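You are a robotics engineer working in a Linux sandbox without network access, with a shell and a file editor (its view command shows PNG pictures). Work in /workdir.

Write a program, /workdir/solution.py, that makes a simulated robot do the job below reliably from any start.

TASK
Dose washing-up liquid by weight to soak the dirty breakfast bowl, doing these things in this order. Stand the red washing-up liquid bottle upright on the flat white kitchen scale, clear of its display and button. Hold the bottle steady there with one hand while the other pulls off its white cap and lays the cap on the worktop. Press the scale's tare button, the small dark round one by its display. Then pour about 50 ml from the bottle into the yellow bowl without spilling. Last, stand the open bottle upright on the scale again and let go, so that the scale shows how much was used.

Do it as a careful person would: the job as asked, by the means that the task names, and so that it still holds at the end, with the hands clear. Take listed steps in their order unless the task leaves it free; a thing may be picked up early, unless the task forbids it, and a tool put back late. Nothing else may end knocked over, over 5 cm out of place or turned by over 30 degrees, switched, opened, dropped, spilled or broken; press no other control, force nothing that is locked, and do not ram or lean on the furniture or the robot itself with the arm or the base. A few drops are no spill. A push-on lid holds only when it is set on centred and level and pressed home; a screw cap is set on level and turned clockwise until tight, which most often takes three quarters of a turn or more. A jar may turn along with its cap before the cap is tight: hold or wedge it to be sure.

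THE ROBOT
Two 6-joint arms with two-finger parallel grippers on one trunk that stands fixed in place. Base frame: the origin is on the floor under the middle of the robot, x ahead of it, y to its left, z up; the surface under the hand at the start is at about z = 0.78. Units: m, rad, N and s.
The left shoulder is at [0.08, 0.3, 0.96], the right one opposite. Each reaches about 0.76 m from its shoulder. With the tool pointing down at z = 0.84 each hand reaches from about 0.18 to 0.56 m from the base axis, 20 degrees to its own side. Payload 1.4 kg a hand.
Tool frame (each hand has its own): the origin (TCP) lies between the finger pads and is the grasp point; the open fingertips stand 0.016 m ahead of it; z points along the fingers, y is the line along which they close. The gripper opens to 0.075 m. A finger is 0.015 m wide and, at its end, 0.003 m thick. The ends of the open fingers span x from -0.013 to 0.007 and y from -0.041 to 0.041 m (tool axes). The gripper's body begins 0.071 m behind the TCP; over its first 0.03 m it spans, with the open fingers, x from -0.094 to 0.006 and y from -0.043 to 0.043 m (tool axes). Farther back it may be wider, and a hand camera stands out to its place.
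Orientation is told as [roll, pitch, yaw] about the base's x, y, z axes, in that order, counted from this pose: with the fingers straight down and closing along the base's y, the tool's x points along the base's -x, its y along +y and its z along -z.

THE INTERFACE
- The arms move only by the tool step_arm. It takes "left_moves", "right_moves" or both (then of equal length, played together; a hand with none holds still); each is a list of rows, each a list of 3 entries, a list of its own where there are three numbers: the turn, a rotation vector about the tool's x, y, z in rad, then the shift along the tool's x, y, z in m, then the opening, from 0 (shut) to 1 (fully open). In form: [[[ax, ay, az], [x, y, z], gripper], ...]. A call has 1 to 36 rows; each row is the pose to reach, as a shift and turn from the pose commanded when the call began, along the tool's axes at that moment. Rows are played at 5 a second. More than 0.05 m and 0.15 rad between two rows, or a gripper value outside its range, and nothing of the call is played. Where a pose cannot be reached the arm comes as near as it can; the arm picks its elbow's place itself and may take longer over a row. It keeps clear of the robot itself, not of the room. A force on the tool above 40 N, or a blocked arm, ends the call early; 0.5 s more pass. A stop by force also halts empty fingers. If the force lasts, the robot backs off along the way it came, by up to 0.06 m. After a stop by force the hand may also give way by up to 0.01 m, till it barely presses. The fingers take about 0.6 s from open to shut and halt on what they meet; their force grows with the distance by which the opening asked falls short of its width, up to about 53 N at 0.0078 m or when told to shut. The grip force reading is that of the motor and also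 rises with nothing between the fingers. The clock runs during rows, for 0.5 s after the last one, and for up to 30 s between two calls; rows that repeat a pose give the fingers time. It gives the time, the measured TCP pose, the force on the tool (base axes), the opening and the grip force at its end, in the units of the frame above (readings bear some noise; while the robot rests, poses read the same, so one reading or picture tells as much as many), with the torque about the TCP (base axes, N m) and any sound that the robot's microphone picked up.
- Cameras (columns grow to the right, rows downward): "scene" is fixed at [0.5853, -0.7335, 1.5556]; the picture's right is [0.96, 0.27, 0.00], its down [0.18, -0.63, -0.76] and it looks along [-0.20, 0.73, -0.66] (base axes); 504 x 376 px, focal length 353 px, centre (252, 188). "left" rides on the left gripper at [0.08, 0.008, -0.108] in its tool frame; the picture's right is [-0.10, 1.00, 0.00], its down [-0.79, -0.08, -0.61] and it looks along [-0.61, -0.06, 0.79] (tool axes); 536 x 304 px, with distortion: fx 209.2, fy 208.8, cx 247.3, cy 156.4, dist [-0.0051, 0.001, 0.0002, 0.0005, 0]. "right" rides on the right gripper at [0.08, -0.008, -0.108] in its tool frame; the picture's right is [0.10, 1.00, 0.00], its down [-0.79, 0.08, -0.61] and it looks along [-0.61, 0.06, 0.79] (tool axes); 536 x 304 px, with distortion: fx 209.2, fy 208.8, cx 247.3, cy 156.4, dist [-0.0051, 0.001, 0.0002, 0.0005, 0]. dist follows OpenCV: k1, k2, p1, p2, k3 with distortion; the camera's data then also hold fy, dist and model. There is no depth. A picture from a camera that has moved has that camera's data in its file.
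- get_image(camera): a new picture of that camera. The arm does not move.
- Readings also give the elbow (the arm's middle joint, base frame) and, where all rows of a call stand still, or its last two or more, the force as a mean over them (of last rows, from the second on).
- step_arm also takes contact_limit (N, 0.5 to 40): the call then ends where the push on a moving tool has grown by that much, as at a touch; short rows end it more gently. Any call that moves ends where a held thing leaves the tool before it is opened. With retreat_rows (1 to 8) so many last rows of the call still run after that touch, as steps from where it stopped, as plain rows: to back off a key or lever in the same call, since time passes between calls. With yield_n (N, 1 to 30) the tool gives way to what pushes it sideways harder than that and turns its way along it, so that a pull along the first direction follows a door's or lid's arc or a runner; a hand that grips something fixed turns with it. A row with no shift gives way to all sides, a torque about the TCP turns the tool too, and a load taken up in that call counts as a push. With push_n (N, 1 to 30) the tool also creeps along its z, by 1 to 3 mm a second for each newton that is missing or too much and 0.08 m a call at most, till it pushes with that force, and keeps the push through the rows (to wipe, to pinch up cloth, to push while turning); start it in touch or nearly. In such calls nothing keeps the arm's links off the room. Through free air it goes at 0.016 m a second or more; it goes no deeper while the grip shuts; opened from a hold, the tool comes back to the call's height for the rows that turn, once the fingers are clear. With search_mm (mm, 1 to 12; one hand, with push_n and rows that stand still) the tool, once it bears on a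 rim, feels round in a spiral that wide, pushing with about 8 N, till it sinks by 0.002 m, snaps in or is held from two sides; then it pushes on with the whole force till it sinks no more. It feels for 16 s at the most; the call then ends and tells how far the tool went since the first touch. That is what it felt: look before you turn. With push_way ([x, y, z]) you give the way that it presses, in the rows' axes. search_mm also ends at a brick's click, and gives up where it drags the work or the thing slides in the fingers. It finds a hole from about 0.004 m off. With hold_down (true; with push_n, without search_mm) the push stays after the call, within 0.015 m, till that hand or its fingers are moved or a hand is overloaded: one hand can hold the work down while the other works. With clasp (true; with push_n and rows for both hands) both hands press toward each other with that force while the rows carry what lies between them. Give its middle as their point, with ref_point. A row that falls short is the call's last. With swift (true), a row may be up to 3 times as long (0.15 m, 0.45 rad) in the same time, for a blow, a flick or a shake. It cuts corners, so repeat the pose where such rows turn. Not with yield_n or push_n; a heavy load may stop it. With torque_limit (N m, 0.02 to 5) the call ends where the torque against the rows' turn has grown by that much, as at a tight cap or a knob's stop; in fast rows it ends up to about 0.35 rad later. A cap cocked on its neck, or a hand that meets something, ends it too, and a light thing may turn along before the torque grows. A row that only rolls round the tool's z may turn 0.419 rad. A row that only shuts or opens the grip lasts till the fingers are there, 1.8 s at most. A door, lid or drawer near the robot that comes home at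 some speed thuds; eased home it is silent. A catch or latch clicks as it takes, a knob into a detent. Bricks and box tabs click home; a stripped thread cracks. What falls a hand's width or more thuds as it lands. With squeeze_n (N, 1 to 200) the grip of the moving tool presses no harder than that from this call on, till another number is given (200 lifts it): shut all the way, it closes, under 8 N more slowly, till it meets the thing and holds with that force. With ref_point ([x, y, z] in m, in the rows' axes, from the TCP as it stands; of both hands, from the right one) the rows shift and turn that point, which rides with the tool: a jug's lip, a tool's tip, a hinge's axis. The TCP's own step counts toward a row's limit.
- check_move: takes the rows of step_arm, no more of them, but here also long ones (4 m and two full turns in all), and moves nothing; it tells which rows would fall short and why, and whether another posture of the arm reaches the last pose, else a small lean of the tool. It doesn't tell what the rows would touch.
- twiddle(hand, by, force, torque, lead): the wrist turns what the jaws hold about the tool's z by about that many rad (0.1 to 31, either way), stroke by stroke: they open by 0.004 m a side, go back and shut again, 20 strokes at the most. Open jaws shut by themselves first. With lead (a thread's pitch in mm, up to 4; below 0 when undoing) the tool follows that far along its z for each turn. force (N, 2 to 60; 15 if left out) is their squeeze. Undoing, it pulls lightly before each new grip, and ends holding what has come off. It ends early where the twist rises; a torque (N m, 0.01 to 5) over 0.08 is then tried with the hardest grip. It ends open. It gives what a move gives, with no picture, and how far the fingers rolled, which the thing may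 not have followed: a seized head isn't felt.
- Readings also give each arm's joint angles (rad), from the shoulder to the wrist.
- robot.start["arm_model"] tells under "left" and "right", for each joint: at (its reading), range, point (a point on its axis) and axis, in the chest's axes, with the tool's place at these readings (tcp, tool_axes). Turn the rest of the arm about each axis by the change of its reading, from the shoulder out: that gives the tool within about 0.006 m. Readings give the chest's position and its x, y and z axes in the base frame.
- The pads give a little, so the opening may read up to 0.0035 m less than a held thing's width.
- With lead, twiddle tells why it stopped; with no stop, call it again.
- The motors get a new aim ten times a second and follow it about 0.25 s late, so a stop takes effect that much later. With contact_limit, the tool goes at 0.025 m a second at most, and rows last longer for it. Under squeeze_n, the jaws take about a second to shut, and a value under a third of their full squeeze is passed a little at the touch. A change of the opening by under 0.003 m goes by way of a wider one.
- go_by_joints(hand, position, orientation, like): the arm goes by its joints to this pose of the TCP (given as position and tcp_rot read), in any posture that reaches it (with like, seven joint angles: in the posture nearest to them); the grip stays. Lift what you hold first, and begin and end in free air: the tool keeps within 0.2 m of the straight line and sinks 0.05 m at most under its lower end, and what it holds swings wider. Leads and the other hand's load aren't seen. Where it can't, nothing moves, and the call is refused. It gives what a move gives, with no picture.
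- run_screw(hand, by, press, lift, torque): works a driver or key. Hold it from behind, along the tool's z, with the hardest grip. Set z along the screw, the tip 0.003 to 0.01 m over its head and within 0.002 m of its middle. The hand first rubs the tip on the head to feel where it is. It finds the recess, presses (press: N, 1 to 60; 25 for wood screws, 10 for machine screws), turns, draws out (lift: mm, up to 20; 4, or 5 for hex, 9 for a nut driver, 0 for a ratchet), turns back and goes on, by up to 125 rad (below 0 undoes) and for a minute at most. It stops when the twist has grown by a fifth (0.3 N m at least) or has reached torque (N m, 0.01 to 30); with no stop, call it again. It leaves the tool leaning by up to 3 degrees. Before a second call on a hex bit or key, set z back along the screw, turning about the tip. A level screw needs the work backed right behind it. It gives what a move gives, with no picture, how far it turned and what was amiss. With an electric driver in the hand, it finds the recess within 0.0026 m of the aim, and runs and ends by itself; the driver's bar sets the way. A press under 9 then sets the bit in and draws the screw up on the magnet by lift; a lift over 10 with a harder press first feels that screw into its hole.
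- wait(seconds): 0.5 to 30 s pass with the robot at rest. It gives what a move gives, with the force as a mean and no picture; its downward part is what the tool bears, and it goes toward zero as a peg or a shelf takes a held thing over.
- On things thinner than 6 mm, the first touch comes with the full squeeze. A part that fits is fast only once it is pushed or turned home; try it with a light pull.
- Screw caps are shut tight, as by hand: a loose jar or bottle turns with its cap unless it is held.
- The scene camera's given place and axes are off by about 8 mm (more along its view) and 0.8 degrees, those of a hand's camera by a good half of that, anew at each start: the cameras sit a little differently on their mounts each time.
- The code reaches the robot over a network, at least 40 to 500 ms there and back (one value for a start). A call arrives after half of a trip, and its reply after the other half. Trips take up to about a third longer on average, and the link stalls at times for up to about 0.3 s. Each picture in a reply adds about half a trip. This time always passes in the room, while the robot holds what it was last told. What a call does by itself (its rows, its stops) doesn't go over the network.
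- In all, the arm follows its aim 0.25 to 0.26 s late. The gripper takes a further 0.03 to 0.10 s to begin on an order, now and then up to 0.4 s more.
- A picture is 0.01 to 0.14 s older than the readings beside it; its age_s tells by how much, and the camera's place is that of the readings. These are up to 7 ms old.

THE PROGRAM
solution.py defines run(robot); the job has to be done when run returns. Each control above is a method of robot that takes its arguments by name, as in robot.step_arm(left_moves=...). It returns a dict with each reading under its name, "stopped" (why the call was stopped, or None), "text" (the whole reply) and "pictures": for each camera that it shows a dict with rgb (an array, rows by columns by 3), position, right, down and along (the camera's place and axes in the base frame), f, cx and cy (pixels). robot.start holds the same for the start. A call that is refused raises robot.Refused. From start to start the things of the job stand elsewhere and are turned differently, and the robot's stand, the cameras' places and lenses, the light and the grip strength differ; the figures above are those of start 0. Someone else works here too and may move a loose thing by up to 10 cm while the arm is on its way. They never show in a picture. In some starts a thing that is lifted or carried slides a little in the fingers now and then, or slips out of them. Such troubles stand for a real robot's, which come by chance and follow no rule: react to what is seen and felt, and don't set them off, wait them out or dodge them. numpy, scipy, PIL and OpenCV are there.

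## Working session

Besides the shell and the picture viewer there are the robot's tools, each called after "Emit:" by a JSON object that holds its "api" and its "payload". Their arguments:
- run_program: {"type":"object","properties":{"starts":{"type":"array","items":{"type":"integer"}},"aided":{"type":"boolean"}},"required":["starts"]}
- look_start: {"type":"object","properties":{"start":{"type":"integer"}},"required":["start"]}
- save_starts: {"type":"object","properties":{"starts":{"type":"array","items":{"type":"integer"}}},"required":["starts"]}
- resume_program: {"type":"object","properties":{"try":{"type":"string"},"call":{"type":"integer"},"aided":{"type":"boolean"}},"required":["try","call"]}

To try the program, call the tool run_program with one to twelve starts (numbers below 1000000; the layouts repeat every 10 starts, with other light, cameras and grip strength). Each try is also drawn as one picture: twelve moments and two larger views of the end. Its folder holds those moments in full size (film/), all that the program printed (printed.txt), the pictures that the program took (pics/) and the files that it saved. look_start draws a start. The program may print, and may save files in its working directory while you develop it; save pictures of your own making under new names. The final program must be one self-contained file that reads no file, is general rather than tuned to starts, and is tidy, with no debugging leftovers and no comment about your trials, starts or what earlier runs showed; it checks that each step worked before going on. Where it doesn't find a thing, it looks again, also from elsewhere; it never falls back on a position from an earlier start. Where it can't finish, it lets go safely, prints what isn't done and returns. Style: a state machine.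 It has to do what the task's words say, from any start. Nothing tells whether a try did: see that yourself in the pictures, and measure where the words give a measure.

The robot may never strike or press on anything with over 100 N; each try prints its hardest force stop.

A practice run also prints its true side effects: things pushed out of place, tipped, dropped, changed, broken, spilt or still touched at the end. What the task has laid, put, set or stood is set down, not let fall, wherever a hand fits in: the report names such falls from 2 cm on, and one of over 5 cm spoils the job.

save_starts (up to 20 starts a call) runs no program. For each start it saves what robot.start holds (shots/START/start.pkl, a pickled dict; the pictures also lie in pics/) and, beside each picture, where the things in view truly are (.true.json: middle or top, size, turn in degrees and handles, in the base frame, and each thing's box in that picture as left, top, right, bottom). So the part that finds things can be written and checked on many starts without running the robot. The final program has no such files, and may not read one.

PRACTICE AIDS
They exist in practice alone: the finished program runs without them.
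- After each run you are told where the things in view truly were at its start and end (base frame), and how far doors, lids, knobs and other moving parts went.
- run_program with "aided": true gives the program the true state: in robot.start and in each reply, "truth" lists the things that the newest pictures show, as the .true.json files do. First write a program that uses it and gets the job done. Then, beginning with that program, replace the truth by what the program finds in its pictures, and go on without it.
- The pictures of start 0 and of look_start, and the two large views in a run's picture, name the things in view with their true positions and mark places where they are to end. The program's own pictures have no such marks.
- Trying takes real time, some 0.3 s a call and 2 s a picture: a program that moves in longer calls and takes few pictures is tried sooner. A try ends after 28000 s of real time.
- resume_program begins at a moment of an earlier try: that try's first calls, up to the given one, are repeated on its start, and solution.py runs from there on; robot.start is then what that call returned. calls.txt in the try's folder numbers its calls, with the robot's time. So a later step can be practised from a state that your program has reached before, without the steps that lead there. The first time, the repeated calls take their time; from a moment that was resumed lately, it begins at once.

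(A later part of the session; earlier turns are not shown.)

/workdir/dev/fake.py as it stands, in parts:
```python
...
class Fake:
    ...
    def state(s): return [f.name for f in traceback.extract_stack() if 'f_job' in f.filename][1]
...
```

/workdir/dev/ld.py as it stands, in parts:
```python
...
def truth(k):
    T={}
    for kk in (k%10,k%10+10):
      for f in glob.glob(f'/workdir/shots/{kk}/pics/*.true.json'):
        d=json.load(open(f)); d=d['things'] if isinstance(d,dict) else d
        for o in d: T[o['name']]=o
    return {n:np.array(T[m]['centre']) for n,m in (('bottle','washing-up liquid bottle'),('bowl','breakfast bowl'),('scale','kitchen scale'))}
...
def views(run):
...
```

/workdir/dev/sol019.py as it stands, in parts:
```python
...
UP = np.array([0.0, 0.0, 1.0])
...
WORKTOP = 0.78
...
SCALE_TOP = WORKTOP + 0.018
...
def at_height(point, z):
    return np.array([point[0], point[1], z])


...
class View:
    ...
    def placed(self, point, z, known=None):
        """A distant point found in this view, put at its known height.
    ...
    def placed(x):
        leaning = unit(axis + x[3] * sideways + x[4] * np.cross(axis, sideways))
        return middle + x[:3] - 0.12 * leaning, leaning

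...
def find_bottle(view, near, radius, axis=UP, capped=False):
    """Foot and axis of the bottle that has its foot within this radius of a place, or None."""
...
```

```bash
cd /workdir; cat src/e_arm.py; cat dev/trace.py dev/inject.py dev/mk2.sh dev/tr.sh
```

```text
# ---------------------------------------------------------------- arms

class Setback(Exception):
    """A step did not go as planned."""


class Blocked(Setback):
    """An arm stayed too far behind its command."""


class Arm:
    """One arm: its readings, the pose last commanded, and its ways of moving."""

    def __init__(self, robot, side, readings):
        self.robot, self.side, self.readings = robot, side, readings
        self.inward = -1 if side == "left" else 1
        self.model = Kinematics(robot.start["arm_model"][side], np.array(robot.start["chest position"]))
        self.camera = View(robot.start["pictures"][side]).seen_from(*self.pose)
        self.commanded = self.pose
        self.opening = 1.0
        self.load = 0.0
        self.mount = None
        self.other = None

    @property
    def position(self):
        return np.array(self.readings[self.side + "_position"])

    @property
    def pose(self):
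        turned = Rotation.from_euler("xyz", self.readings[self.side + "_tcp_rot"]).as_matrix()
        return self.position, turned @ FINGERS_DOWN

    @property
    def gap(self):
        return self.readings[self.side + "_finger_gap"]

    @property
    def spheres(self):
        return self.model.spheres(self.angles(self.pose), self.gap)

    def holds(self, width):
        return self.opening == 0 and abs(self.gap - width) < 0.005

    def angles(self, pose):
        q = self.model.solve(*pose)
        if q is None:
            raise Setback(f"a pose is out of the {self.side} arm's reach")
        return q

    def clearance(self, q, gap, obstacles, floor):
        spheres = self.model.spheres(q, gap)
        return min(gap_between(spheres, obstacles), (spheres[:, 2] - spheres[:, 3]).min() - floor)

    def strain(self, poses, gap, obstacles, floor, room=0.025):
        """Zero where all poses are easy, more near joint limits or obstacles, infinite where one cannot be taken."""
        angles = [self.model.solve(*pose) for pose in poses]
        margin = min(self.model.margin(q) for q in angles)
        clearance = min(self.clearance(q, gap, obstacles, floor) for q in angles) if margin > 0.04 else -1
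        return np.inf if clearance < 0 else 6 * max(0, 0.22 - margin) + 100 * max(0, room - clearance)

    def look(self, subject=None):
        view = View(self.robot.get_image(camera=self.side)["pictures"][self.side])
        position, axes = self.pose
        if self.mount is None and self.opening == 1:
            self.mount = fit_mount(view.seen_from(position, axes))
        if self.mount is not None:
            view = view.moved(axes @ self.mount[:3], axes @ self.mount[3:])
        view.hide_own_hand(position, axes, self.gap)
        view.hide_spheres(self.other.spheres, subject)
        return view

    def lookout(self, inward=50 * DEG, dip=70 * DEG):
        """A pose above everything on the worktop; the usual one tucks the arm out of the fixed camera's way."""
        yaw = self.inward * inward
        return at_height(self.model.root + 0.2 * heading(yaw), WORKTOP + 0.3), aim(yaw, dip)

    def joint_way(self, stations, stride=0.04, swing=0.13):
        """Poses along straight lines in joint space, from the commanded pose through these joint angles."""
        way = []
        for start, goal in zip([self.angles(self.commanded), *stations], stations):
            count, excess = 0, 2
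            while excess > 1:
                count = int(count * excess) + 1
                leg = [self.model.pose(q) for q in np.linspace(start, goal, count + 1)]
                excess = max(max(np.linalg.norm(b[0] - a[0]) / stride, np.linalg.norm(turn_vector(a[1].T @ b[1])) / swing)
                             for a, b in zip(leg, leg[1:]))
            way += leg[1:]
        return way

    def way_through(self, poses, lift, stride=0.04):
        """The commands that take the soft arm through these poses while it lifts so many newtons."""
        return self.joint_way([self.model.preload(self.angles(pose), lift) for pose in poses], stride)

    def follow(self, way):
        """Play a list of poses, and return what was heard meanwhile."""
        return " ".join(play({self: way[i:i + 36]}) for i in range(0, len(way), 36))

    def go(self, *poses, lift=0.0, stride=0.04):
        return self.follow(self.way_through(poses, self.load + lift, stride))

    def slide(self, pose, stride=0.02):
        """Go to a pose in a straight line, as far as that lies within reach."""
        *line, _ = between(self.pose, pose, stride, 0.08)
        return self.go(*[step for step in line if self.model.solve(*step) is not None], pose)

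    def settle(self, pose, tolerance=0.002, stride=0.015):
        """Go straight to a nearby pose, correcting for sag and friction until the readings agree."""
        for _ in range(3):
            position, axes = self.pose
            goal = self.commanded[0] + pose[0] - position, self.commanded[1] @ axes.T @ pose[1]
            self.follow(self.way_through(between(self.commanded, goal, stride), 0))
            if np.linalg.norm(self.position - pose[0]) < tolerance:
                break

    def travel(self, pose, obstacles):
        """Go to a distant pose with an unloaded arm, over the obstacles where the direct way is not clear."""
        start, goal = self.angles(self.pose), self.angles(pose)
        raised, high = np.array([0, -0.3, 0, 0, 0, 0]), self.angles(self.lookout())

        def clearance(q):
            return self.clearance(q, self.gap, obstacles, SCALE_TOP)

        routes = ([goal], [goal + raised / 2, goal], [start + raised, goal], [goal + raised, goal],
                  [start + raised, goal + raised, goal], [high, goal], [start + raised, high, goal + raised, goal])
        enough = min(0.05, clearance(start) - 0.005, clearance(goal) - 0.005)
        room = [min(enough, *(clearance(q) for leg in zip([start, *route], route) for q in np.linspace(*leg, 12)))
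                for route in routes]
        if max(room) < min(enough, 0.01):
            raise Setback(f"the {self.side} arm finds no clear way")
        self.follow(self.joint_way([self.model.preload(q, 0) for q in routes[np.argmax(room)]]))

    def rise(self, height):
        """Go straight up, levelling the fingers only as far as the wrist demands."""
        position, axes = self.commanded
        across = heading(self.model.bearing(position) + np.pi / 2)
        way = []
        for z in np.arange(position[2] + 0.02, height + 0.02, 0.02):
            for lean in (0, 0.03, 0.06, 0.09, 0.12):
                pose = at_height(position, z), turn(-lean * across) @ axes
                if self.model.margin(self.model.solve(*pose)) > 0.05:
                    way.append(pose)
                    axes = pose[1]
                    break
            else:
                break
        self.follow(way)

    def touch_down(self, lowest, step=0.007):
        """Sink in short steps towards a point until the hand stops following, and return what was heard.

        Friction swallows the first steps after a change of direction, so only a later halt counts.
        """
        heard, heights = "", [self.position[2]]
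        while heights[-1] > lowest[2] and len(heights) < 16:
            position, axes = self.commanded
            shift = at_height(np.clip(0.6 * (lowest - self.position), -0.002, 0.002), -step)
            heard += self.follow(self.way_through([(position + shift, axes)], 0, 0.004))
            heights.append(self.position[2])
            under_way = heights[0] - heights[-1] > step or len(heights) > 5
            if under_way and len(heights) > 2 and heights[-3] - heights[-1] < 0.75 * step:
                return heard
        raise Setback(f"the {self.side} hand felt nothing under it")

    def grip(self, opening):
        if opening != self.opening:
            self.opening = opening
            self.follow([self.commanded])

    def let_go(self, opening=1.0):
        """Take the tension out of the arm, so that it stays where it is, and open the fingers."""
        self.load = 0.0
        self.go(self.pose, stride=0.015)
        self.grip(opening)

    def back_off(self, distance=0.085):
        """Draw the hand back on the level, against the way that the fingers point."""
        position, axes = self.pose
        self.slide((position - distance * unit(at_height(axes[:, 2], 0)) + 0.015 * UP, axes), 0.012)


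def play(ways):
    """Play a list of poses for each moving arm, and return what was heard."""
    moves, length = {}, max(map(len, ways.values()))
    for arm, way in ways.items():
        start, axes = arm.commanded
        moves[arm.side + "_moves"] = [[turn_vector(axes.T @ pose[1]).tolist(), (axes.T @ (pose[0] - start)).tolist(),
                                       arm.opening] for pose in way + way[-1:] * (length - len(way))]
    arm = next(iter(ways))
    reply = arm.robot.step_arm(**moves)
    arm.readings.update(reply)
    trouble = reply["stopped"] or ("out of reach" in reply["text"] and "the arm fell short")
    for arm, way in ways.items():
        arm.commanded = arm.pose if trouble else way[-1]
    if trouble:
        raise (Blocked if "blocked" in trouble else Setback)(trouble)
    return " ".join(line for line in reply["text"].splitlines() if line.startswith("heard"))


# ---------------------------------------------------------------- planning

def easiest(options, purpose):
    """The plan with the least cost among pairs of cost and plan."""
    cost, plan = min(options, key=lambda option: option[0])
    if cost == np.inf:
        raise Setback(f"no posture serves to {purpose}")
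    return plan


# How high a hand takes the bottle, how wide that is there, the open fingers' gap, and their best turn inward and dip.
Style = namedtuple("Style", "height width gap slant dip")
CARRYING = Style(0.108, BOTTLE_WIDTH, FULL_GAP, 10 * DEG, 14 * DEG)
STEADYING = Style(0.088, BOTTLE_WIDTH, FULL_GAP, 45 * DEG, 14 * DEG)
UNCAPPING = Style(0.207, CAP_WIDTH, 0.054, 35 * DEG, 22 * DEG)


class Grasp:
    """A way to take hold of the standing bottle from the side, so high above its foot."""

    def __init__(self, height, yaw, dip):
        self.height, self.yaw, self.dip = height, yaw, dip

    @classmethod
    def plan(cls, arm, foot, style, obstacles):
        """The grasp that comes nearest to a style without straining the arm."""
        def option(slant, dip):
            grasp = cls(style.height, arm.model.bearing(foot) + arm.inward * slant, dip)
            poses = [grasp.pose(foot, UP, back) for back in (0, 0.04, 0.085)] + [grasp.pose(foot + 0.07 * UP, UP)]
            strain = arm.strain(poses, style.gap, obstacles, foot[2] - 0.01)
            return strain + abs(slant - style.slant) + 3 * abs(dip - style.dip), grasp

        return easiest([option(slant * DEG, style.dip + extra * DEG)
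                        for slant in range(-60, 61, 5) for extra in (-6, -3, 0, 3, 6)], "grasp the bottle")

    def pose(self, foot, axis, back=0.0):
        """The tool's pose this far short of the grasp, with the fingers alongside the bottle's axis."""
        ahead = heading(self.yaw)
        square = unit(axis - ahead * (axis @ ahead))
        return foot + self.height * axis - back * ahead, turn_between(UP, square) @ aim(self.yaw, self.dip)

    def viewpoint(self, arm, foot, back, height, obstacles):
        """A pose behind and above the grasp, from which the camera takes in the bottle."""
        def option(swerve, extra):
            yaw, dip = self.yaw + swerve, self.dip + 2 * max(0, height - 0.13) + extra
            pose = foot + max(height, self.height) * UP - back * heading(yaw), aim(yaw, dip)
            return arm.strain([pose], FULL_GAP, obstacles, foot[2]) + 2 * abs(swerve) + 2 * abs(extra), pose

        return easiest([option(swerve * DEG, extra * DEG) for swerve in range(-30, 31, 5) for extra in range(-10, 31, 5)],
                       "look at the bottle")


class Hold:
    """How the bottle sits in a hand that has just closed on it, and how much too high that hand reads."""

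    def __init__(self, arm, grasp, foot):
        self.arm, self.height = arm, grasp.height
        self.axes = turn([0, 0, -grasp.yaw]) @ arm.pose[1]
        self.excess = (arm.position[2] - grasp.height - foot[2]) * UP
        self.sag = None  # how much lower the scene camera showed the bottle before it was lifted
        self.pivot = grasp.dip  # the bottle's angle in the fingers, as the hand's camera last showed it

    def view_pivot(self):
        """Look at the bottle with the hand's own camera, and return how far it has turned since the last look."""
        before = self.pivot
        self.pivot = bottle_pivot(self.arm.look().seen_from(*self.arm.pose)) or before
        return self.pivot - before

    def allow_for(self, pivoting):
        self.axes = self.axes @ turn([0, pivoting, 0])

    def pose(self, foot, turned):
        return foot + self.height * turned[:, 2] + self.excess, turned @ self.axes

    def bottle(self, pose=None):
        """The bottle's foot and axis with the tool at this pose, or where it is now."""
        position, axes = pose or self.arm.pose
        axis = axes @ self.axes.T @ UP
        return position - self.excess - self.height * axis, axis


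class Pour:
    """A way to tip the held bottle over the bowl: towards this heading, with the hand raised round it by spin."""

    LIP = np.array([0.012, 0.0, BOTTLE_HEIGHT])

    def __init__(self, hold, rim, towards, spin):
        self.hold, self.rim, self.towards, self.spin = hold, rim, towards, spin

    @classmethod
    def plan(cls, hold, rim):
        def option(offset, spin):
            pour = cls(hold, rim, hold.arm.model.bearing(rim) + offset, spin)
            poses = [pour.pose(tilt * DEG) for tilt in (0, 30, 60, 85, 105)]
            strain = hold.arm.strain(poses, BOTTLE_WIDTH, bowl_spheres(rim), SCALE_TOP)
            return strain + abs(offset - 75 * DEG) + abs(spin - 35 * DEG), pour

        return easiest([option(offset * DEG, spin * DEG) for offset in range(30, 151, 15) for spin in (25, 35, 45, 55)],
                       "pour")

    def pose(self, tilt):
        """The tool's pose with the lip above the bowl's middle, as low as the bottle clears the rim."""
        leaning = turn([0, 0, self.towards]) @ turn([0, tilt, 0])
        lip = self.rim + UP * np.interp(tilt / DEG, [0, 30, 60, 80], [0.25, 0.235, 0.155, 0.07])
        return self.hold.pose(lip - leaning @ self.LIP, leaning @ turn([0, 0, self.spin - np.pi / 2]))

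    def watch_pose(self, arm):
        """A pose for the other hand from which its camera sees the bowl's floor and the bottle's neck."""
        poses = [self.pose(tilt * DEG) for tilt in (60, 80, 100)]
        obstacles = np.vstack([bottle_spheres(*self.hold.bottle(pose)) for pose in poses]
                              + [arm.other.model.spheres(arm.other.angles(pose), BOTTLE_WIDTH) for pose in poses])
        necks = [foot + 0.19 * axis for foot, axis in map(self.hold.bottle, poses)]
        sights = np.vstack([self.rim + BOWL_RADIUS * heading(np.arange(0, 360, 30) * DEG), necks])
        camera = arm.camera.moved(0)
        camera.hidden = np.pad(np.zeros_like(camera.hidden[2:, 2:]), 1, constant_values=1)
        camera.hide_own_hand(np.zeros(3), np.eye(3), 0)
        leeway = cv2.distanceTransform((camera.hidden == 0).astype(np.uint8), cv2.DIST_L2, 3)

        def option(around, elevation, distance, aside, roll):
            outward = np.cos(elevation) * heading(self.towards + around) + np.sin(elevation) * UP
            in_tool = camera.axes @ unit([aside, -0.2, 1])
            axes = turn(roll * outward) @ turn_between(in_tool, -outward)
            position = self.rim + distance * outward - axes @ camera.place
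            cost = arm.strain([(position, axes)], 0, obstacles, self.rim[2] + 0.02, 0.05)
            if cost < np.inf:
                cramped = max(0, 30 - sample(leeway, camera.project((sights - position) @ axes)).min())
                cost += 0.08 * cramped + 10 * distance - 4 * elevation + 0.3 * abs(around)
            return cost, (position, axes)

        choices = grid(np.arange(-60, 61, 20) * DEG, np.array([46, 52, 58]) * DEG, [0.22, 0.26, 0.3, 0.35],
                       [-0.6, -0.4, 0.4, 0.6], np.arange(0, 360, 20) * DEG)
        return easiest([option(*choice) for choice in choices.reshape(-1, 5)], "watch the bowl")



# ---- dev tracing
import functools
_tf=open('trace.txt','w',buffering=1)
def _f(a,n=3,k=1): return ' '.join(f'{x*k:.{n}f}' for x in np.ravel(a))
def TR(*a): print(f"#{P.n-1} t={P.state.get('time_s',0):.0f}",*a,file=_tf)
def _tb():
    o=P.truth.get('washing-up liquid bottle'); c=P.truth.get('washing-up liquid cap')
    return '' if not o else f"| B {_f(o['centre'])} {o['tilt']}d z{o['foot_top_z'][0]}"+(f" C {_f(c['centre'])} {c['tilt']}d" if c and _state[0] in('uncap','lay_cap','recover') else '')
_state=['']
def _wrap_state(n):
    f=getattr(Job,n)
    @functools.wraps(f)
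    def g(self):
        _state[0]=n; TR('==',n.upper(),_tb()); r=f(self)
        if n=='survey':
            TR('  bottle',_f(self.bottle),'bowl',_f(self.bowl),'pan',_f(self.scale.at(PAN)),'yaw',round(turn_vector(self.scale.axes)[2]/DEG), *(('true bowl',_f(P.T('breakfast bowl')),'scale',_f(P.T('kitchen scale'))) if 'kitchen scale' in P.truth and 'breakfast bowl' in P.truth else ()))
        return r
    setattr(Job,n,g)
for _n in 'prepare survey check_scale fetch place steady uncap lay_cap release tare lift carry_to_bowl dose put_back weigh clear recover pick_up_cap stand_up'.split():
    if hasattr(Job,_n): _wrap_state(_n)
def _wrap(n,fmt):
    f=globals()[n]
    def g(*a,**k):
        t=time.process_time(); r=f(*a,**k); TR(' ',n,'None' if r is None else fmt(r,*a),_q(n),f'({time.process_time()-t:.1f}s)'); return r
    globals()[n]=g
def _q(n):
    q=getattr(globals()[{'find_bottle':'fit_bottle'}.get(n,n)],'q' if n!='find_scale' else 'score',None)
    return '' if q is None else 'q '+_f(np.hstack(list(q)) if isinstance(q,(tuple,list)) else q,4).replace('.0000','')
_wrap('find_bottle',lambda r,*a:_f(r[0]+.105*r[1])+' lean '+_f(r[1][:2]/DEG,1)); _wrap('find_bowl',lambda r,*a:_f(r))
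for _n in('find_scale','fit_panel'): _wrap(_n,lambda r,*a:_f(r.at(BUTTON))+' rot '+_f(turn_vector(r.axes)/DEG,0))
_wrap('bottle_pivot',lambda r,*a:round(r/DEG,1)); _wrap('bottle_sag',lambda r,*a:round(r,3)); _wrap('read_display',lambda r,*a:r); _wrap('pool_volume',lambda r,*a:round(r,1)); _wrap('aligned_on_neck',lambda r,*a:''); _wrap('fit_mount',lambda r,*a:_f(r,1,1e3))
_play=play
def play(ways,**kw):
    try: r=_play(ways,**kw); return r
    except BaseException as e: r='EXC '+str(e); raise
    finally:
        extra=[l for l in P.log[-1].get('text','').splitlines() if not l.startswith(('left_','right_','chest','time','heard')) and 'allow' not in l]
        for a,w in ways.items(): TR(f'   {a.side[0]} {len(w)}r',_f(a.position),'cmd',_f(a.commanded[0]-a.position,0,1e3),f'gap {a.gap*1e3:.1f}',_tb(),r,*extra)
_dip=Job.dip
def _d(self): TR('  DIP',round(self.tilt/DEG,2)); _dip(self)
Job.dip=_d
_Setback_init=Setback.__init__
def _si(self,*a): _Setback_init(self,*a); TR('SETBACK',*a)
Setback.__init__=_si

# ---- dev fault injection
import os
_K=int(os.getcwd().split('start')[-1])
def _blind(n):
    f=globals()[n]; globals()[n]=functools.wraps(f)(lambda v,*a,**k: None if v.fixed else f(v,*a,**k))
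if _K in(50,58): _blind('find_scale')
if _K==51: _blind('find_bowl')
if _K==52: _blind('find_bottle')
_OFF={53:([.06,-.05,0],[.06,.07,0]),54:([-.02,.045,0],[-.03,-.08,0]),55:([.0,-.09,0],[-.09,.02,0])}.get(_K)
if _OFF:
    _fetch,_ctb,_sb=Job.fetch,Job.carry_to_bowl,Job.seek_bowl; _once=set()
    def fetch(self):
        if 'a' not in _once: _once.add('a'); self.bottle=self.bottle+_OFF[0]
        return _fetch(self)
    def seek_bowl(self,v):
        r=_sb(self,v)
        if _state[0]=='carry_to_bowl' and 'b' not in _once: _once.add('b'); self.bowl=self.bowl+_OFF[1]
        return r
    Job.fetch,Job.seek_bowl=fetch,seek_bowl
cd /workdir; cat src/*.py $1 dev/wrap.py > solution.py; python3 -m py_compile solution.py; date
# usage: tr.sh run from to
awk -v a=$2 -v b=$3 '{n=substr($1,2)+0} n>=a&&n<=b' /workdir/runs/$1/trace.txt | sed 's/ t=[0-9]* */ /; s/ gap / g/; s/ stops so far.*//; s/ (0\.[0-9]s)//; s/\([ z-]\)0\./\1./g' | cut -c1-170
```

```bash
cd /workdir; ls runs | tr '\n' ' '; ls shots | tr '\n' ' '; cat dev/ld.py; cat dev/sv.py; du -sh runs; df -h /workdir | tail -1
```

```text
002_start4 003_start4 004_start4 005_start14 006_start14 007_start14 008_start14 009_start14 010_start0 010_start1 010_start11 010_start2 010_start3 010_start5 010_start6 010_start7 010_start8 010_start9 011_start0 011_start1 011_start2 011_start3 011_start5 011_start6 012_start0 012_start1 012_start2 012_start3 012_start5 012_start6 013_start3 014_start3 015_start3 016_start1 016_start20 016_start22 016_start23 016_start25 016_start4 016_start6 016_start7 016_start8 016_start9 017_start22 017_start31 017_start34 017_start36 017_start37 017_start38 017_start39 017_start4 017_start40 017_start43 017_start8 017_start9 018_start22 018_start34 018_start37 018_start38 018_start4 018_start41 018_start42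 018_start45 018_start46 018_start47 018_start49 018_start7 019_start38 019_start48 019_start50 019_start51 019_start52 019_start53 019_start54 019_start55 019_start56 019_start58 0 1 10 11 12 13 14 15 16 17 18 19 2 3 4 5 6 7 8 9 import glob,pickle,sys,time,json,os
for f in sorted(glob.glob('/workdir/src/*.py')): exec(compile(open(f).read(),f,'exec'))
np.set_printoptions(precision=4,suppress=True,linewidth=200)
def truth(k):
    T={}
    for kk in (k%10,k%10+10):
      for f in glob.glob(f'/workdir/shots/{kk}/pics/*.true.json'):
        d=json.load(open(f)); d=d['things'] if isinstance(d,dict) else d
        for o in d: T[o['name']]=o
    return {n:np.array(T[m]['centre']) for n,m in (('bottle','washing-up liquid bottle'),('bowl','breakfast bowl'),('scale','kitchen scale'))}
def hpose(st,h): return np.array(st[h+'_position']),Rotation.from_euler('xyz',st[h+'_tcp_rot']).as_matrix()@FINGERS_DOWN
_d=pickle.load(open('/workdir/shots/0/start.pkl','rb')); KIN={h:Kinematics(_d['arm_model'][h],np.array([0,0,.96])) for h in('left','right')}
def views(run):
    L=pickle.load(open(f'/workdir/runs/{run}/log.pkl','rb')); mount={}; out=[]; states={}; notes={}
    if os.path.exists(f'/workdir/runs/{run}/trace.txt'):
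        for l in open(f'/workdir/runs/{run}/trace.txt'):
            if '==' in l: cur=l.split()[3]
            else: states.setdefault(int(l.split()[0][1:]),cur); notes.setdefault(int(l.split()[0][1:]),[]).append(l.strip())
    for i,d in enumerate(L):
        if i==0 or not d.get('pictures'): continue
        for c,pic in d['pictures'].items():
            v=View(pic,c=='scene'); st=d['state']
            if c!='scene':
                p,R=hpose(st,c)
                if 'mount' in d and d['mount'][c].any(): mount[c]=d['mount'][c]
                if mount.get(c) is None and st[c+'_finger_gap']>0.074: mount[c]=fit_mount(v.seen_from(p,R))
                if mount.get(c) is not None: v=v.moved(R@mount[c][:3],R@mount[c][3:])
                v.hide_own_hand(p,R,st[c+'_finger_gap']); v.tool=(p,R)
            for h in KIN:
                if h!=c: v.hide_spheres(KIN[h].spheres(KIN[h].solve(*hpose(st,h)),st[h+'_finger_gap']),np.array(d['known']['washing-up liquid bottle']['centre'])+.065*UP if c!='scene' and d.get('known') and states.get(i)!='DOSE' else None)
            v.cam=c; v.i=i; v.state=states.get(i); v.notes=notes.get(i,[]); v.n=d.get('n',i+1); v.d=d; v.run=run; v.start=int(run.split('start')[1]); out.append(v)
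    return out
def draw(img,v,P,col=(0,255,255),closed=True,k=1):
    cv2.polylines(img,[((v.project(P)*k+(k-1)/2)*16).round().astype(np.int32)],closed,col,1,cv2.LINE_AA,4)
def sheet(tiles,cols,f='/workdir/dev/a.png',scale=1):
    H=max(t.shape[0] for t in tiles); W=max(t.shape[1] for t in tiles); S=np.zeros((H*-(-len(tiles)//cols),W*cols,3),np.uint8)
    for i,t in enumerate(tiles):
        t=np.clip(t,0,255).astype(np.uint8); t=t if t.ndim==3 else t[...,None]
        S[i//cols*H:i//cols*H+t.shape[0],i%cols*W:i%cols*W+t.shape[1]]=t
    cv2.imwrite(f,cv2.resize(S,None,fx=scale,fy=scale,interpolation=cv2.INTER_AREA)[...,::-1])
def label(t,s):
    t=np.ascontiguousarray(np.clip(t,0,255).astype(np.uint8)); cv2.putText(t,s,(2,11),0,0.4,(0,0,255),1); return t
G1=[f'010_start{s}' for s in (0,1,2,3,5,6,7,8,9,11)]
# sv.py cols scale run:i ... -> dev/a.png
exec(open('/workdir/dev/ld.py').read())
C={}; tiles=[]
for spec in sys.argv[3:]:
    run,ii=spec.split(':'); C.setdefault(run,None); C[run]=C[run] or {v.i:v for v in views(run)}
    for i in ii.split(','): v=C[run][int(i)]; tiles.append(label(v.rgb*(1-.3*v.hidden[...,None]),f'{run} {i} {v.state}'))
sheet(tiles,int(sys.argv[1]),scale=float(sys.argv[2]))
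4.5G	runs
/dev/vda        252G  6.2G   75G   8% /
```

```bash
cd /workdir; cat > dev/t60.py <<'E'
exec(open('/workdir/dev/ld.py').read())
import re
seen=set()
for r in sorted(glob.glob('/workdir/runs/01[6-9]_*')):
    k=int(r.split('start')[1])
    if k in seen: continue
    seen.add(k)
    T=truth(k)
    with open(r+'/trace.txt') as f:
        for l in f:
            if '  bottle ' in l:
                v=[float(x) for x in re.findall(r'-?\d+\.\d+',l)]
                b,w,p=np.array(v[0:3]),np.array(v[3:6]),np.array(v[6:9])
                print(r[-11:],'true bottle',T['bottle'][:2],'err bottle',((b-T['bottle'])[:2]*1e3).round(),'bowl',((w-T['bowl'])[:2]*1e3).round(),'pan-scale',((p-T['scale'])[:2]*1e3).round())
                break
E
python3 dev/t60.py; cat src/d_find.py | sed -n 1,150p
```

```text
/016_start1 true bottle [0.398 0.266] err bottle [-12.  -9.] bowl [-20. -17.] pan-scale [-15.   0.]
016_start20 true bottle [0.498 0.271] err bottle [ 11. -14.] bowl [ 17. -13.] pan-scale [14.  9.]
016_start22 true bottle [0.436 0.319] err bottle [21. 10.] bowl [22. 17.] pan-scale [22. 34.]
016_start23 true bottle [0.45  0.284] err bottle [-11.   6.] bowl [-15.   9.] pan-scale [-15.  25.]
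016_start25 true bottle [0.485 0.211] err bottle [ -8. -14.] bowl [ -9. -14.] pan-scale [-10.   3.]
/016_start4 true bottle [0.476 0.284] err bottle [ 7. 14.] bowl [8. 9.] pan-scale [11. 28.]
/016_start6 true bottle [0.471 0.287] err bottle [-8. 15.] bowl [-8. 24.] pan-scale [-9. 40.]
/016_start7 true bottle [0.403 0.222] err bottle [-15. -15.] bowl [-10.  -9.] pan-scale [-17.   7.]
/016_start8 true bottle [0.444 0.301] err bottle [10.  1.] bowl [13.  4.] pan-scale [10. 23.]
/016_start9 true bottle [0.558 0.229] err bottle [-25.  13.] bowl [-28.   6.] pan-scale [-28.  24.]
017_start31 true bottle [0.398 0.266] err bottle [36. 16.] bowl [38. 22.] pan-scale [39. 36.]
017_start34 true bottle [0.476 0.284] err bottle [-3.  2.] bowl [ 0. 14.] pan-scale [-4. 28.]
017_start36 true bottle [0.471 0.287] err bottle [ 0. -5.] bowl [ -1. -12.] pan-scale [ 0. 10.]
017_start37 true bottle [0.403 0.222] err bottle [ 6. -7.] bowl [  0. -15.] pan-scale [4. 4.]
017_start38 true bottle [0.444 0.301] err bottle [-1.  0.] bowl [-6.  0.] pan-scale [-5. 20.]
017_start39 true bottle [0.558 0.229] err bottle [ -4. -27.] bowl [ -1. -19.] pan-scale [-1. -3.]
017_start40 true bottle [0.498 0.271] err bottle [12. 35.] bowl [ 7. 13.] pan-scale [14. 39.]
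017_start43 true bottle [0.45  0.284] err bottle [ -6. -25.] bowl [ -3. -21.] pan-scale [-6. -5.]
018_start41 true bottle [0.398 0.266] err bottle [10. -1.] bowl [ 4. -2.] pan-scale [ 6. 15.]
018_start42 true bottle [0.436 0.319] err bottle [-5. -6.] bowl [-9. 12.] pan-scale [-11.  25.]
018_start45 true bottle [0.485 0.211] err bottle [ 4. 34.] bowl [-2. 21.] pan-scale [-1. 42.]
018_start46 true bottle [0.471 0.287] err bottle [-4. -1.] bowl [ -3. -17.] pan-scale [-3.  7.]
018_start47 true bottle [0.403 0.222] err bottle [27. 13.] bowl [18.  7.] pan-scale [22. 25.]
018_start49 true bottle [0.558 0.229] err bottle [ 1. 12.] bowl [0. 6.] pan-scale [-1. 27.]
019_start48 true bottle [0.444 0.301] err bottle [ 8. 21.] bowl [ 9. 28.] pan-scale [ 7. 44.]
019_start50 true bottle [0.498 0.271] err bottle [-13.  16.] bowl [-14.   7.] pan-scale [ 2. 14.]
019_start51 true bottle [0.398 0.266] err bottle [-21. -12.] bowl [-18.   8.] pan-scale [-24.   6.]
019_start52 true bottle [0.436 0.319] err bottle [  2. -12.] bowl [ 13. -35.] pan-scale [16. -8.]
019_start53 true bottle [0.45  0.284] err bottle [-7.  5.] bowl [-5.  3.] pan-scale [-6. 22.]
019_start54 true bottle [0.476 0.284] err bottle [ 27. -17.] bowl [ 29. -15.] pan-scale [32. -2.]
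019_start55 true bottle [0.485 0.211] err bottle [-1.  9.] bowl [1. 6.] pan-scale [-1. 24.]
019_start56 true bottle [0.471 0.287] err bottle [ 10. -12.] bowl [  7. -19.] pan-scale [9. 1.]
019_start58 true bottle [0.444 0.301] err bottle [ 20. -32.] bowl [ 23. -53.] pan-scale [19. -1.]

# ---------------------------------------------------------------- finding things

def places_near(view, point, radius, step=0.01):
    """Places to try around a point, also higher and lower by as much as the camera may err."""
    offsets = grid(*[np.arange(-radius, radius + step / 2, step)] * 2, [0]).reshape(-1, 3)
    level = point + offsets[np.linalg.norm(offsets, axis=1) <= radius]
    layers = round(view.slack * np.linalg.norm(point - view.place) / (1.5 * step))
    return np.vstack([level + 1.5 * step * layer * UP for layer in range(-layers, layers + 1)])


def best_places(places, scores, least):
    """The few best-scoring places that lie apart."""
    best, scores = [], scores.copy()
    while len(best) < 4 and scores.max() > least:
        best.append(places[scores.argmax()])
        scores[np.linalg.norm(places - best[-1], axis=1) < 0.018] = 0
    return best


def redness(view):
    red, green, blue = np.moveaxis(view.rgb, 2, 0)
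    return (red - np.maximum(green, 2 * green - blue)) / (red + 30)


def yellowness(view):
    red, green, blue = np.moveaxis(view.rgb, 2, 0)
    return (np.minimum(np.minimum(red, green), 2 * green - 0.85 * red) - blue) / (green + 30)


def blueness(view):
    red, _, blue = np.moveaxis(view.rgb, 2, 0)
    return (blue - red) / (blue + red + 60)


def bottle_contour(view, foot, axis, heights, sides, profile=BOTTLE_PROFILE):
    """Points where the sight lines graze a bottle, and the outward directions there."""
    radius = np.interp(heights, *profile.T)
    slope = (np.interp(heights + 1e-4, *profile.T) - radius) / 1e-4
    centres = foot[..., None, :] + heights[:, None] * axis
    along = (view.place - centres) @ axis
    across = view.place - centres - along[..., None] * axis
    cosine = np.clip((radius + slope * along) / np.linalg.norm(across, axis=-1), -0.95, 0.95)[..., None]
    radial = cosine * unit(across) + sides[:, None] * np.sqrt(1 - cosine ** 2) * np.cross(axis, unit(across))
    return centres + radius[:, None] * radial, radial - slope[:, None] * axis


def bottle_front(view, foot, axis, height, radius, angles):
    """Points of a circle round a bottle's axis, at these angles from the side that faces the camera."""
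    across = unit(np.cross(axis, view.place - foot))[..., None, :]
    angles = np.array(angles)[:, None] * DEG
    return foot[..., None, :] + height * axis + radius * (
        np.cos(angles) * np.cross(across, axis) + np.sin(angles) * across)


def score_bottles(view, feet, axis, play):
    """How well a bottle at each of these places, give or take the play, explains the red in a picture (1 at best)."""
    def front(spread, *circles):
        return np.concatenate([bottle_front(view, feet, axis, *circle, (-spread, 0, spread)) for circle in circles], 1)

    def paleness(points, enough):
        pixels = view.project(points)
        return seen_mean(view, np.clip((enough - sample(highlights_filled, pixels)) / 0.19, 0, 1) ** 2, pixels)

    def stray(points):
        pixels = view.project(points)
        return seen_mean(view, np.clip(sample(red, pixels) / 0.5, 0, 1) ** 2, pixels)[0]

    red = redness(view)
    highlights_filled = cv2.morphologyEx(red, cv2.MORPH_CLOSE, np.ones((9, 9)))
    from_below = (view.place - feet[:, None]) @ axis < 0.17  # the shoulder then gleams, and the top's near edge shows
    pale_foot, foot_seen = paleness(front(40, (0.01, 0.032), (0.024, 0.032)), 0.26)
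    pale_top, top_seen = paleness(front(55, (0.144, 0.032), (0.153, 0.031), (0.162, 0.028)),
                                  np.where(from_below, 0.3, 0.44))
    heights = np.array([0.01, 0.025, 0.06, 0.1, 0.125, 0.145, 0.16, 0.175])
    sides = [bottle_contour(view, feet, axis, heights, np.full(len(heights), side)) for side in (1, -1)]
    beside = np.maximum(*[stray(contour + play * outward) for contour, outward in sides])
    beyond = stray(front(55, (-play, 0.03 + play), (0.213 + play, np.where(from_below[..., None], 0.015, -0.015))))
    in_sight = np.interp(foot_seen + top_seen, [0.2, 0.6, 2], [0, 0.85, 1])
    return (1 - np.hypot(pale_foot, pale_top) - beside - 0.8 * beyond) * in_sight


def fit_bottle(view, foot, axis=UP, capped=False):
    """How well the bottle's outline fits (0 to 1), and its foot and axis.  With capped, the cap's outline counts too."""
    def both_sides(millimetres):
        return np.tile(millimetres * 1e-3, 2), np.repeat([1, -1], len(millimetres))

    neck_shows = unit(view.place - foot - 0.18 * axis) @ axis < 0.72
    body = both_sides(np.r_[np.arange(8, 149, 5), np.arange(152, 173, 3), np.arange(176, 191 * neck_shows, 2)])
    cap = both_sides(np.arange(199, 212 * capped))
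    ends = [(0.001, 0.031, -1)] + [(CAP_SPAN[0], 0.016, 1)] * capped
    angles = np.linspace(-40, 40, 8)
    plain = np.r_[(body[0] < LABEL_SPAN[0]) | (body[0] > LABEL_SPAN[1]), np.ones(8 * len(ends) + len(cap[0]), bool)]
    white = np.arange(len(plain)) >= len(plain) - len(cap[0])
    sideways = unit(np.cross(axis, view.place - foot))
    middle = foot + 0.12 * axis

    def placed(x):
        leaning = unit(axis + x[3] * sideways + x[4] * np.cross(axis, sideways))
        return middle + x[:3] - 0.12 * leaning, leaning

    def outline(x):
        foot, axis = placed(x)
        parts = [bottle_contour(view, foot, axis, *body)]
        parts += [(bottle_front(view, foot, axis, height, radius, angles), np.tile(way * axis, (len(angles), 1)))
                  for height, radius, way in ends]
        parts += [bottle_contour(view, foot, axis, *cap, np.array([(0, CAP_WIDTH / 2)]))]
        return [np.vstack(part) for part in zip(*parts)]

    def outer_search(reach):
        def search(pixels, normals):
            edges, contrast = find_edges(view.rgb, pixels, normals, reach)
            label_ends = sample(red, edges + 1.5 * normals) > sample(red, edges - 1.5 * normals) + 0.1
            return edges, np.where(plain, contrast > 8, (contrast > 14) & ~label_ends)
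        return search

    red = np.clip(redness(view), 0, 0.5)
    reach = max(4, round(0.014 * view.focal[0] / np.linalg.norm(middle - view.place)))
    passes = [edge_search(red, r, -1, np.where(plain, 0.04, 0.12), np.where(plain, ~white, 0.12))
              for r in (reach, reach, 4)]
    passes += [outer_search(r) for r in ((4, 3, 2) if capped else (3, 2))]
    spread = np.array([0.02, 0.02, 0.02, *((0.03, 0.007) if capped else (0.06, 0.025))])
    x, matched, in_sight = fit_outline(view, outline, spread, passes)
    foot, axis = placed(x)
    outlined = (matched * (1 + plain)).sum() / ((in_sight * (1 + plain)).sum() + 10)
    filled = score_bottles(view, foot[None], axis, 4 * np.linalg.norm(middle - view.place) / view.focal[0])[0]
    fit_bottle.q = outlined, filled
    return outlined * filled, (foot, axis)


def find_bottle(view, near, radius, axis=UP, capped=False):
    """Foot and axis of the bottle that has its foot within this radius of a place, or None."""
    sideways = unit(np.cross(axis, view.place - near))
    fits = [(0.3, None), fit_bottle(view, near, axis, capped)]
    for leaning in (unit(axis + lean * sideways) for lean in (0, view.slack, -view.slack)):
        if max(quality for quality, _ in fits) < 0.62:
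            feet = places_near(view, near + 0.12 * (axis - leaning), radius)
            scores = score_bottles(view, feet, leaning, 0.012) - np.abs(feet[:, 2] - near[2])
            fits += [fit_bottle(view, foot, leaning, capped) for foot in best_places(feet, scores, 0.35)]
    return max(fits, key=lambda fit: fit[0])[1]


def silhouette(view, foot, axis, profile):
    """A mask of the pixels that a round thing with these heights and radii covers."""
    ring = heading(np.arange(0, 360, 20) * DEG) @ turn_between(UP, axis).T
    circles = [view.project(foot + height * axis + radius * ring) for height, radius in profile]
    mask = np.zeros_like(view.hidden)
    for pair in zip(circles, circles[1:]):
        cv2.fillConvexPoly(mask, cv2.convexHull(np.vstack(pair).round().astype(np.int32)), 1)
    return mask
```

```bash
cd /workdir; sed -n 150,260p src/d_find.py; cat dev/wrap.py
```

```text
    return mask


def bottle_sag(view, foot, axis, capped):
    """How far down along its axis a partly hidden bottle lies from where it is expected; None where too little shows."""
    def agreement(place):
        covered = silhouette(view, place, axis, BOTTLE_PROFILE)
        blank = silhouette(view, place, axis, [(height, CAP_WIDTH / 2) for height in CAP_SPAN]) * capped
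        shoulder = silhouette(view, place, axis, BOTTLE_PROFILE[1:])
        label = silhouette(view, place, axis, [(height, BOTTLE_WIDTH / 2) for height in LABEL_SPAN]) * (1 - shoulder)
        return (covered * (1 - blank) * np.maximum(evidence, label - 1)).sum()

    evidence = np.clip(redness(view) / 0.17 - 1, -1, 1) * (view.rgb.max(2) > 50)
    evidence = np.maximum(evidence, view.hidden - 1)
    sideways, sags = unit(np.cross(axis, view.place - foot)), np.arange(-0.04, 0.085, 0.005)
    scores = np.array([max(agreement(foot - sag * axis + aside * sideways) for aside in np.arange(-0.024, 0.025, 0.006))
                       for sag in sags])
    square_centimetre = (0.01 * view.focal[0] / np.linalg.norm(foot - view.place)) ** 2
    likely = sags[scores > scores.max() - square_centimetre]
    return likely.mean() if np.ptp(likely) < 0.028 else None


def bottle_pivot(view):
    """The angle of a held bottle about the line between the fingers, or None, from a view in that tool's frame.

    The farther the bottle's lower part has swung away from the hand's camera, the narrower it looks.
    """
    def clearest(angle):
        axis = turn([0, -angle, 0]) @ [-1, 0, 0]
        pixels = view.project(bottle_contour(view, -0.1 * axis, axis, 0.025 + 0.05 * upward, sides)[0])
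        return sample(edges, pixels + strays[..., None] * [1, 0]).mean(1).max()

    upward, sides = np.tile(np.linspace(0, 1, 20), 2), np.repeat([1, -1], 20)
    strays = grid(np.arange(-8, 8.1, 0.5), np.arange(-5, 6), np.arange(-3, 4)).reshape(-1, 3)
    strays = strays @ [1 - upward, upward, upward * sides]
    steps = np.linalg.norm(cv2.Sobel(view.rgb, cv2.CV_32F, 1, 0, scale=1 / 8), axis=2)
    edges, angles = steps / (steps + 8), np.arange(0, 45, 0.5) * DEG
    scores = np.array([clearest(angle) for angle in angles])
    bottle_pivot.q = scores.max(), scores[np.abs(angles - angles[scores.argmax()]) > 4 * DEG].max()
    return angles[scores.argmax()] if scores.max() > 0.4 else None


def aligned_on_neck(view, foot, axis):
    """The view, turned so that the neck of a bottle at a known place lies where the picture shows it, or None."""
    neck, reach = silhouette(view, foot, axis, BOTTLE_PROFILE[2:]), 40
    around = cv2.dilate(neck, np.ones((11, 11))) * (1 - silhouette(view, foot, axis, BOTTLE_PROFILE))
    if not around.any():
        return None
    red = np.pad(np.clip(redness(view) / 0.4, 0, 1) ** 2, reach)
    scores = cv2.matchTemplate(red, neck / neck.sum() - around / around.sum(), cv2.TM_CCORR)
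    _, score, _, shift = cv2.minMaxLoc(scores)
    middle = foot + 0.19 * axis
    shown = np.r_[(view.project(middle) + shift - reach - view.centre) / view.focal, 1]
    correction = turn_between(unit(view.axes @ shown), unit(middle - view.place))
    aligned_on_neck.q = score, np.array(shift) - reach
    return view.moved(0, turn_vector(correction)) if score > 0.45 else None


def find_bowl(view, near, radius):
    """Middle of the rim of the bowl standing within this radius of a place, or None."""
    rims = places_near(view, at_height(near, WORKTOP + BOWL_HEIGHT), radius)
    ring = heading(np.arange(0, 360, 18) * DEG)
    soft = cv2.blur(np.clip(np.maximum(yellowness(view), blueness(view) - 0.08), -0.03, 0.25), (3, 3))
    inner, beside, below = (view.project(rims[:, None] + BOWL_RADIUS * scale * ring - drop * UP)
                            for scale, drop in ((0.88, 0), (1.15, 0), (1.15, 0.6 * BOWL_HEIGHT)))
    step = sample(soft, inner) - np.minimum(sample(soft, beside), sample(soft, below))
    scores, share = seen_mean(view, np.clip(step / 0.05, -0.3, 1) + step, inner)
    scores *= np.interp(share, [0.25, 0.5, 1], [0, 0.85, 1])
    fits = [fit_bowl(view, rim) for rim in best_places(rims, scores, 0.55)]
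    return max([(0, None), *fits], key=lambda fit: fit[0])[1]


def fit_bowl(view, rim):
    """How many edges the rim meets, and its middle.  The lining meets the yellow wall near by, the worktop beyond."""
    ring = heading(np.arange(0, 360, 5) * DEG)
    sight = unit(view.place - rim - BOWL_RADIUS * ring)
    near_side = (sight * ring).sum(1) > 0.15 * sight[:, 2]
    radii = np.where(near_side, BOWL_RADIUS - 0.004, BOWL_RADIUS)[:, None]
    yellow = np.clip(yellowness(view), -0.02, 0.5)
    reach = max(4, round(0.016 * view.focal[0] / np.linalg.norm(rim - view.place)))
    passes = [split_search(near_side, edge_search(np.maximum(yellow, 0.14), r, 1, 0.025), edge_search(yellow, r, -1, 0.025))
              for r in (round(1.6 * reach), reach, 4, 3, 2)]
    x, matched, in_sight = fit_outline(
        view, lambda x: (rim + x[:3] + radii * ring @ turn([x[3], x[4], 0]).T, ring),
        np.array([0.02, 0.02, 0.02, 0.03, 0.03]), passes)
    return (matched.sum(), rim + x[:3]) if matched.sum() >= max(26, 0.6 * in_sight.sum()) else (0, None)


class Scale:
    """Where the scale stands: the middle of its display, and its axes."""

    def __init__(self, display, axes):
        self.display, self.axes = display, axes

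    def at(self, local):
        return self.display + local @ self.axes.T

    def offset(self, point, part):
        """Level offset of a point from a part of the scale, in the scale's axes."""
        return ((point - self.at(part)) @ self.axes)[:2]

    def yaws(self, spread):
        """Turns to try for this scale, up to so many degrees either way."""
        return turn_vector(self.axes)[2] + np.arange(-spread, spread + 1, 5) * DEG


def find_scale(view, near, radius, yaws, levels):
    """The scale that has its display within this radius of a place, and by one of these levels above it, or None."""
    matches = [match for level in levels for match in match_panel(view, near + level * UP, radius, yaws)]
    find_scale.score = max(match[0] for match in matches)
    return max([(0.58, None), *matches], key=lambda match: match[0])[1]

# ---- dev wrapper
import pickle, time
np.set_printoptions(precision=4,suppress=True,linewidth=200)
class Proxy:
    def __init__(s,r):
        s.r=r; s.start=r.start; s.Refused=r.Refused; s.log=[]; s.state={}; s.truth={}; s.n=0; s.note('start',{},r.start)
    def note(s,name,kw,rep):
        s.n+=1; s.state.update({k:v for k,v in rep.items() if k.startswith(('left_','right_','time_s'))}); tr=rep.get('truth')
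        for o in ((tr['things'] if isinstance(tr,dict) else tr) if tr else []): s.truth[o['name']]=o
        d=dict(rep); d.update(n=s.n,call=name,kw=kw,state=dict(s.state),known=dict(s.truth)); s.log.append(d); return rep
    def __getattr__(s,name): return lambda **kw: s.note(name,kw,getattr(s.r,name)(**kw))
    def T(s,name,key='centre'): return np.array(s.truth[name][key])
_run=globals().get('main') or run
def run(robot):
    global P
    P=Proxy(robot)
    try: _run(P)
    finally: pickle.dump(P.log,open('log.pkl','wb'))
```

```bash
cd /workdir; cat > dev/t61.py <<'E'
exec(open('/workdir/dev/ld.py').read())
seen=set()
for r in sorted(glob.glob('/workdir/runs/01[7-9]_*'),reverse=True):
    run=os.path.basename(r); k=int(r.split('start')[1])
    if k in seen or run in('019_start54','019_start58'): continue
    seen.add(k); out=[]; last=None; prev=None
    for v in views(run):
        if v.cam!='scene': continue
        tb=v.d['known']['washing-up liquid bottle']; c=np.array(tb['centre']); z=SCALE_TOP if tb['foot_top_z'][0]>0.79 else WORKTOP
        if v.state=='SURVEY':
            f=find_bottle(v,at_height(c,z),0.1)
            if f: last=v.placed(f[0]+.1*(f[1]-UP),z)-c
        elif v.state in('FETCH','LIFT'):
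            f=find_bottle(v,at_height(c,z),0.1)
            out.append(f"{v.state[0]}{v.i} "+('None' if not f else str(((v.placed(f[0]+.1*(f[1]-UP),z)-c-last)[:2]*1e3).round())))
    print(run,*out,flush=True)
E
time python3 dev/t61.py
```

```text
019_start56 F21 [ 5. -7.] L115 [ 1. -0.]
019_start55 F26 [-1. -1.] L123 [-1.  0.] L230 [0. 1.]
019_start53 F27 [-1.  1.] L120 None L168 None
019_start52 F31 [-3.  4.] L173 [-0. -1.]
019_start51 F29 [ 0. -0.] L132 [-1.  1.]
019_start50 F35 [-0. -0.] L143 [ 6. 21.] L205 [10. 31.] L301 [11. 32.] F347 None L401 None L466 [6. 8.] L514 None L563 [ 9. 23.] L632 None L702 [ 7. 32.]
019_start48 F22 None L116 [ 1. -1.] L183 [-1. -0.]
019_start38 F24 None L127 [0. 1.]
018_start7 F19 [-2. -6.] L113 [6. 5.]
018_start49 F20 [-1.  0.] L121 [ 0. -0.]
018_start47 F20 [1. 0.] L122 None
018_start46 F21 None L120 [-0.  0.]
018_start45 F26 [-1.  2.] L123 [-0. -0.]
018_start42 F19 [ 0. -3.] L115 [-0. -1.]
018_start41 F19 [1. 1.] F43 [-0.  1.] L145 None
018_start4 F20 [-1.  0.] L117 [ 1. -2.]
018_start37 F20 [-2. -1.] L116 [26. -0.] L143 None
018_start34 F24 [ 1. -2.] L118 [ 1. -2.]
018_start22 F20 None L116 [-1. -0.]
017_start9 F20 [0. 2.] L121 [-1. -0.] L222 [-0. -1.]
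017_start8 F21 None L117 [ 1. -2.]
017_start43 F20 [-1. -0.] L118 None
017_start40 F20 [-0.  2.] L118 None
017_start39 F22 [1. 4.] L116 None L211 None
017_start36 F20 None F46 None L144 [-1.  1.]
017_start31 F19 None L118 [ 1. -3.]
real	1m28.066s
user	1m25.872s
sys	0m0.859s
```

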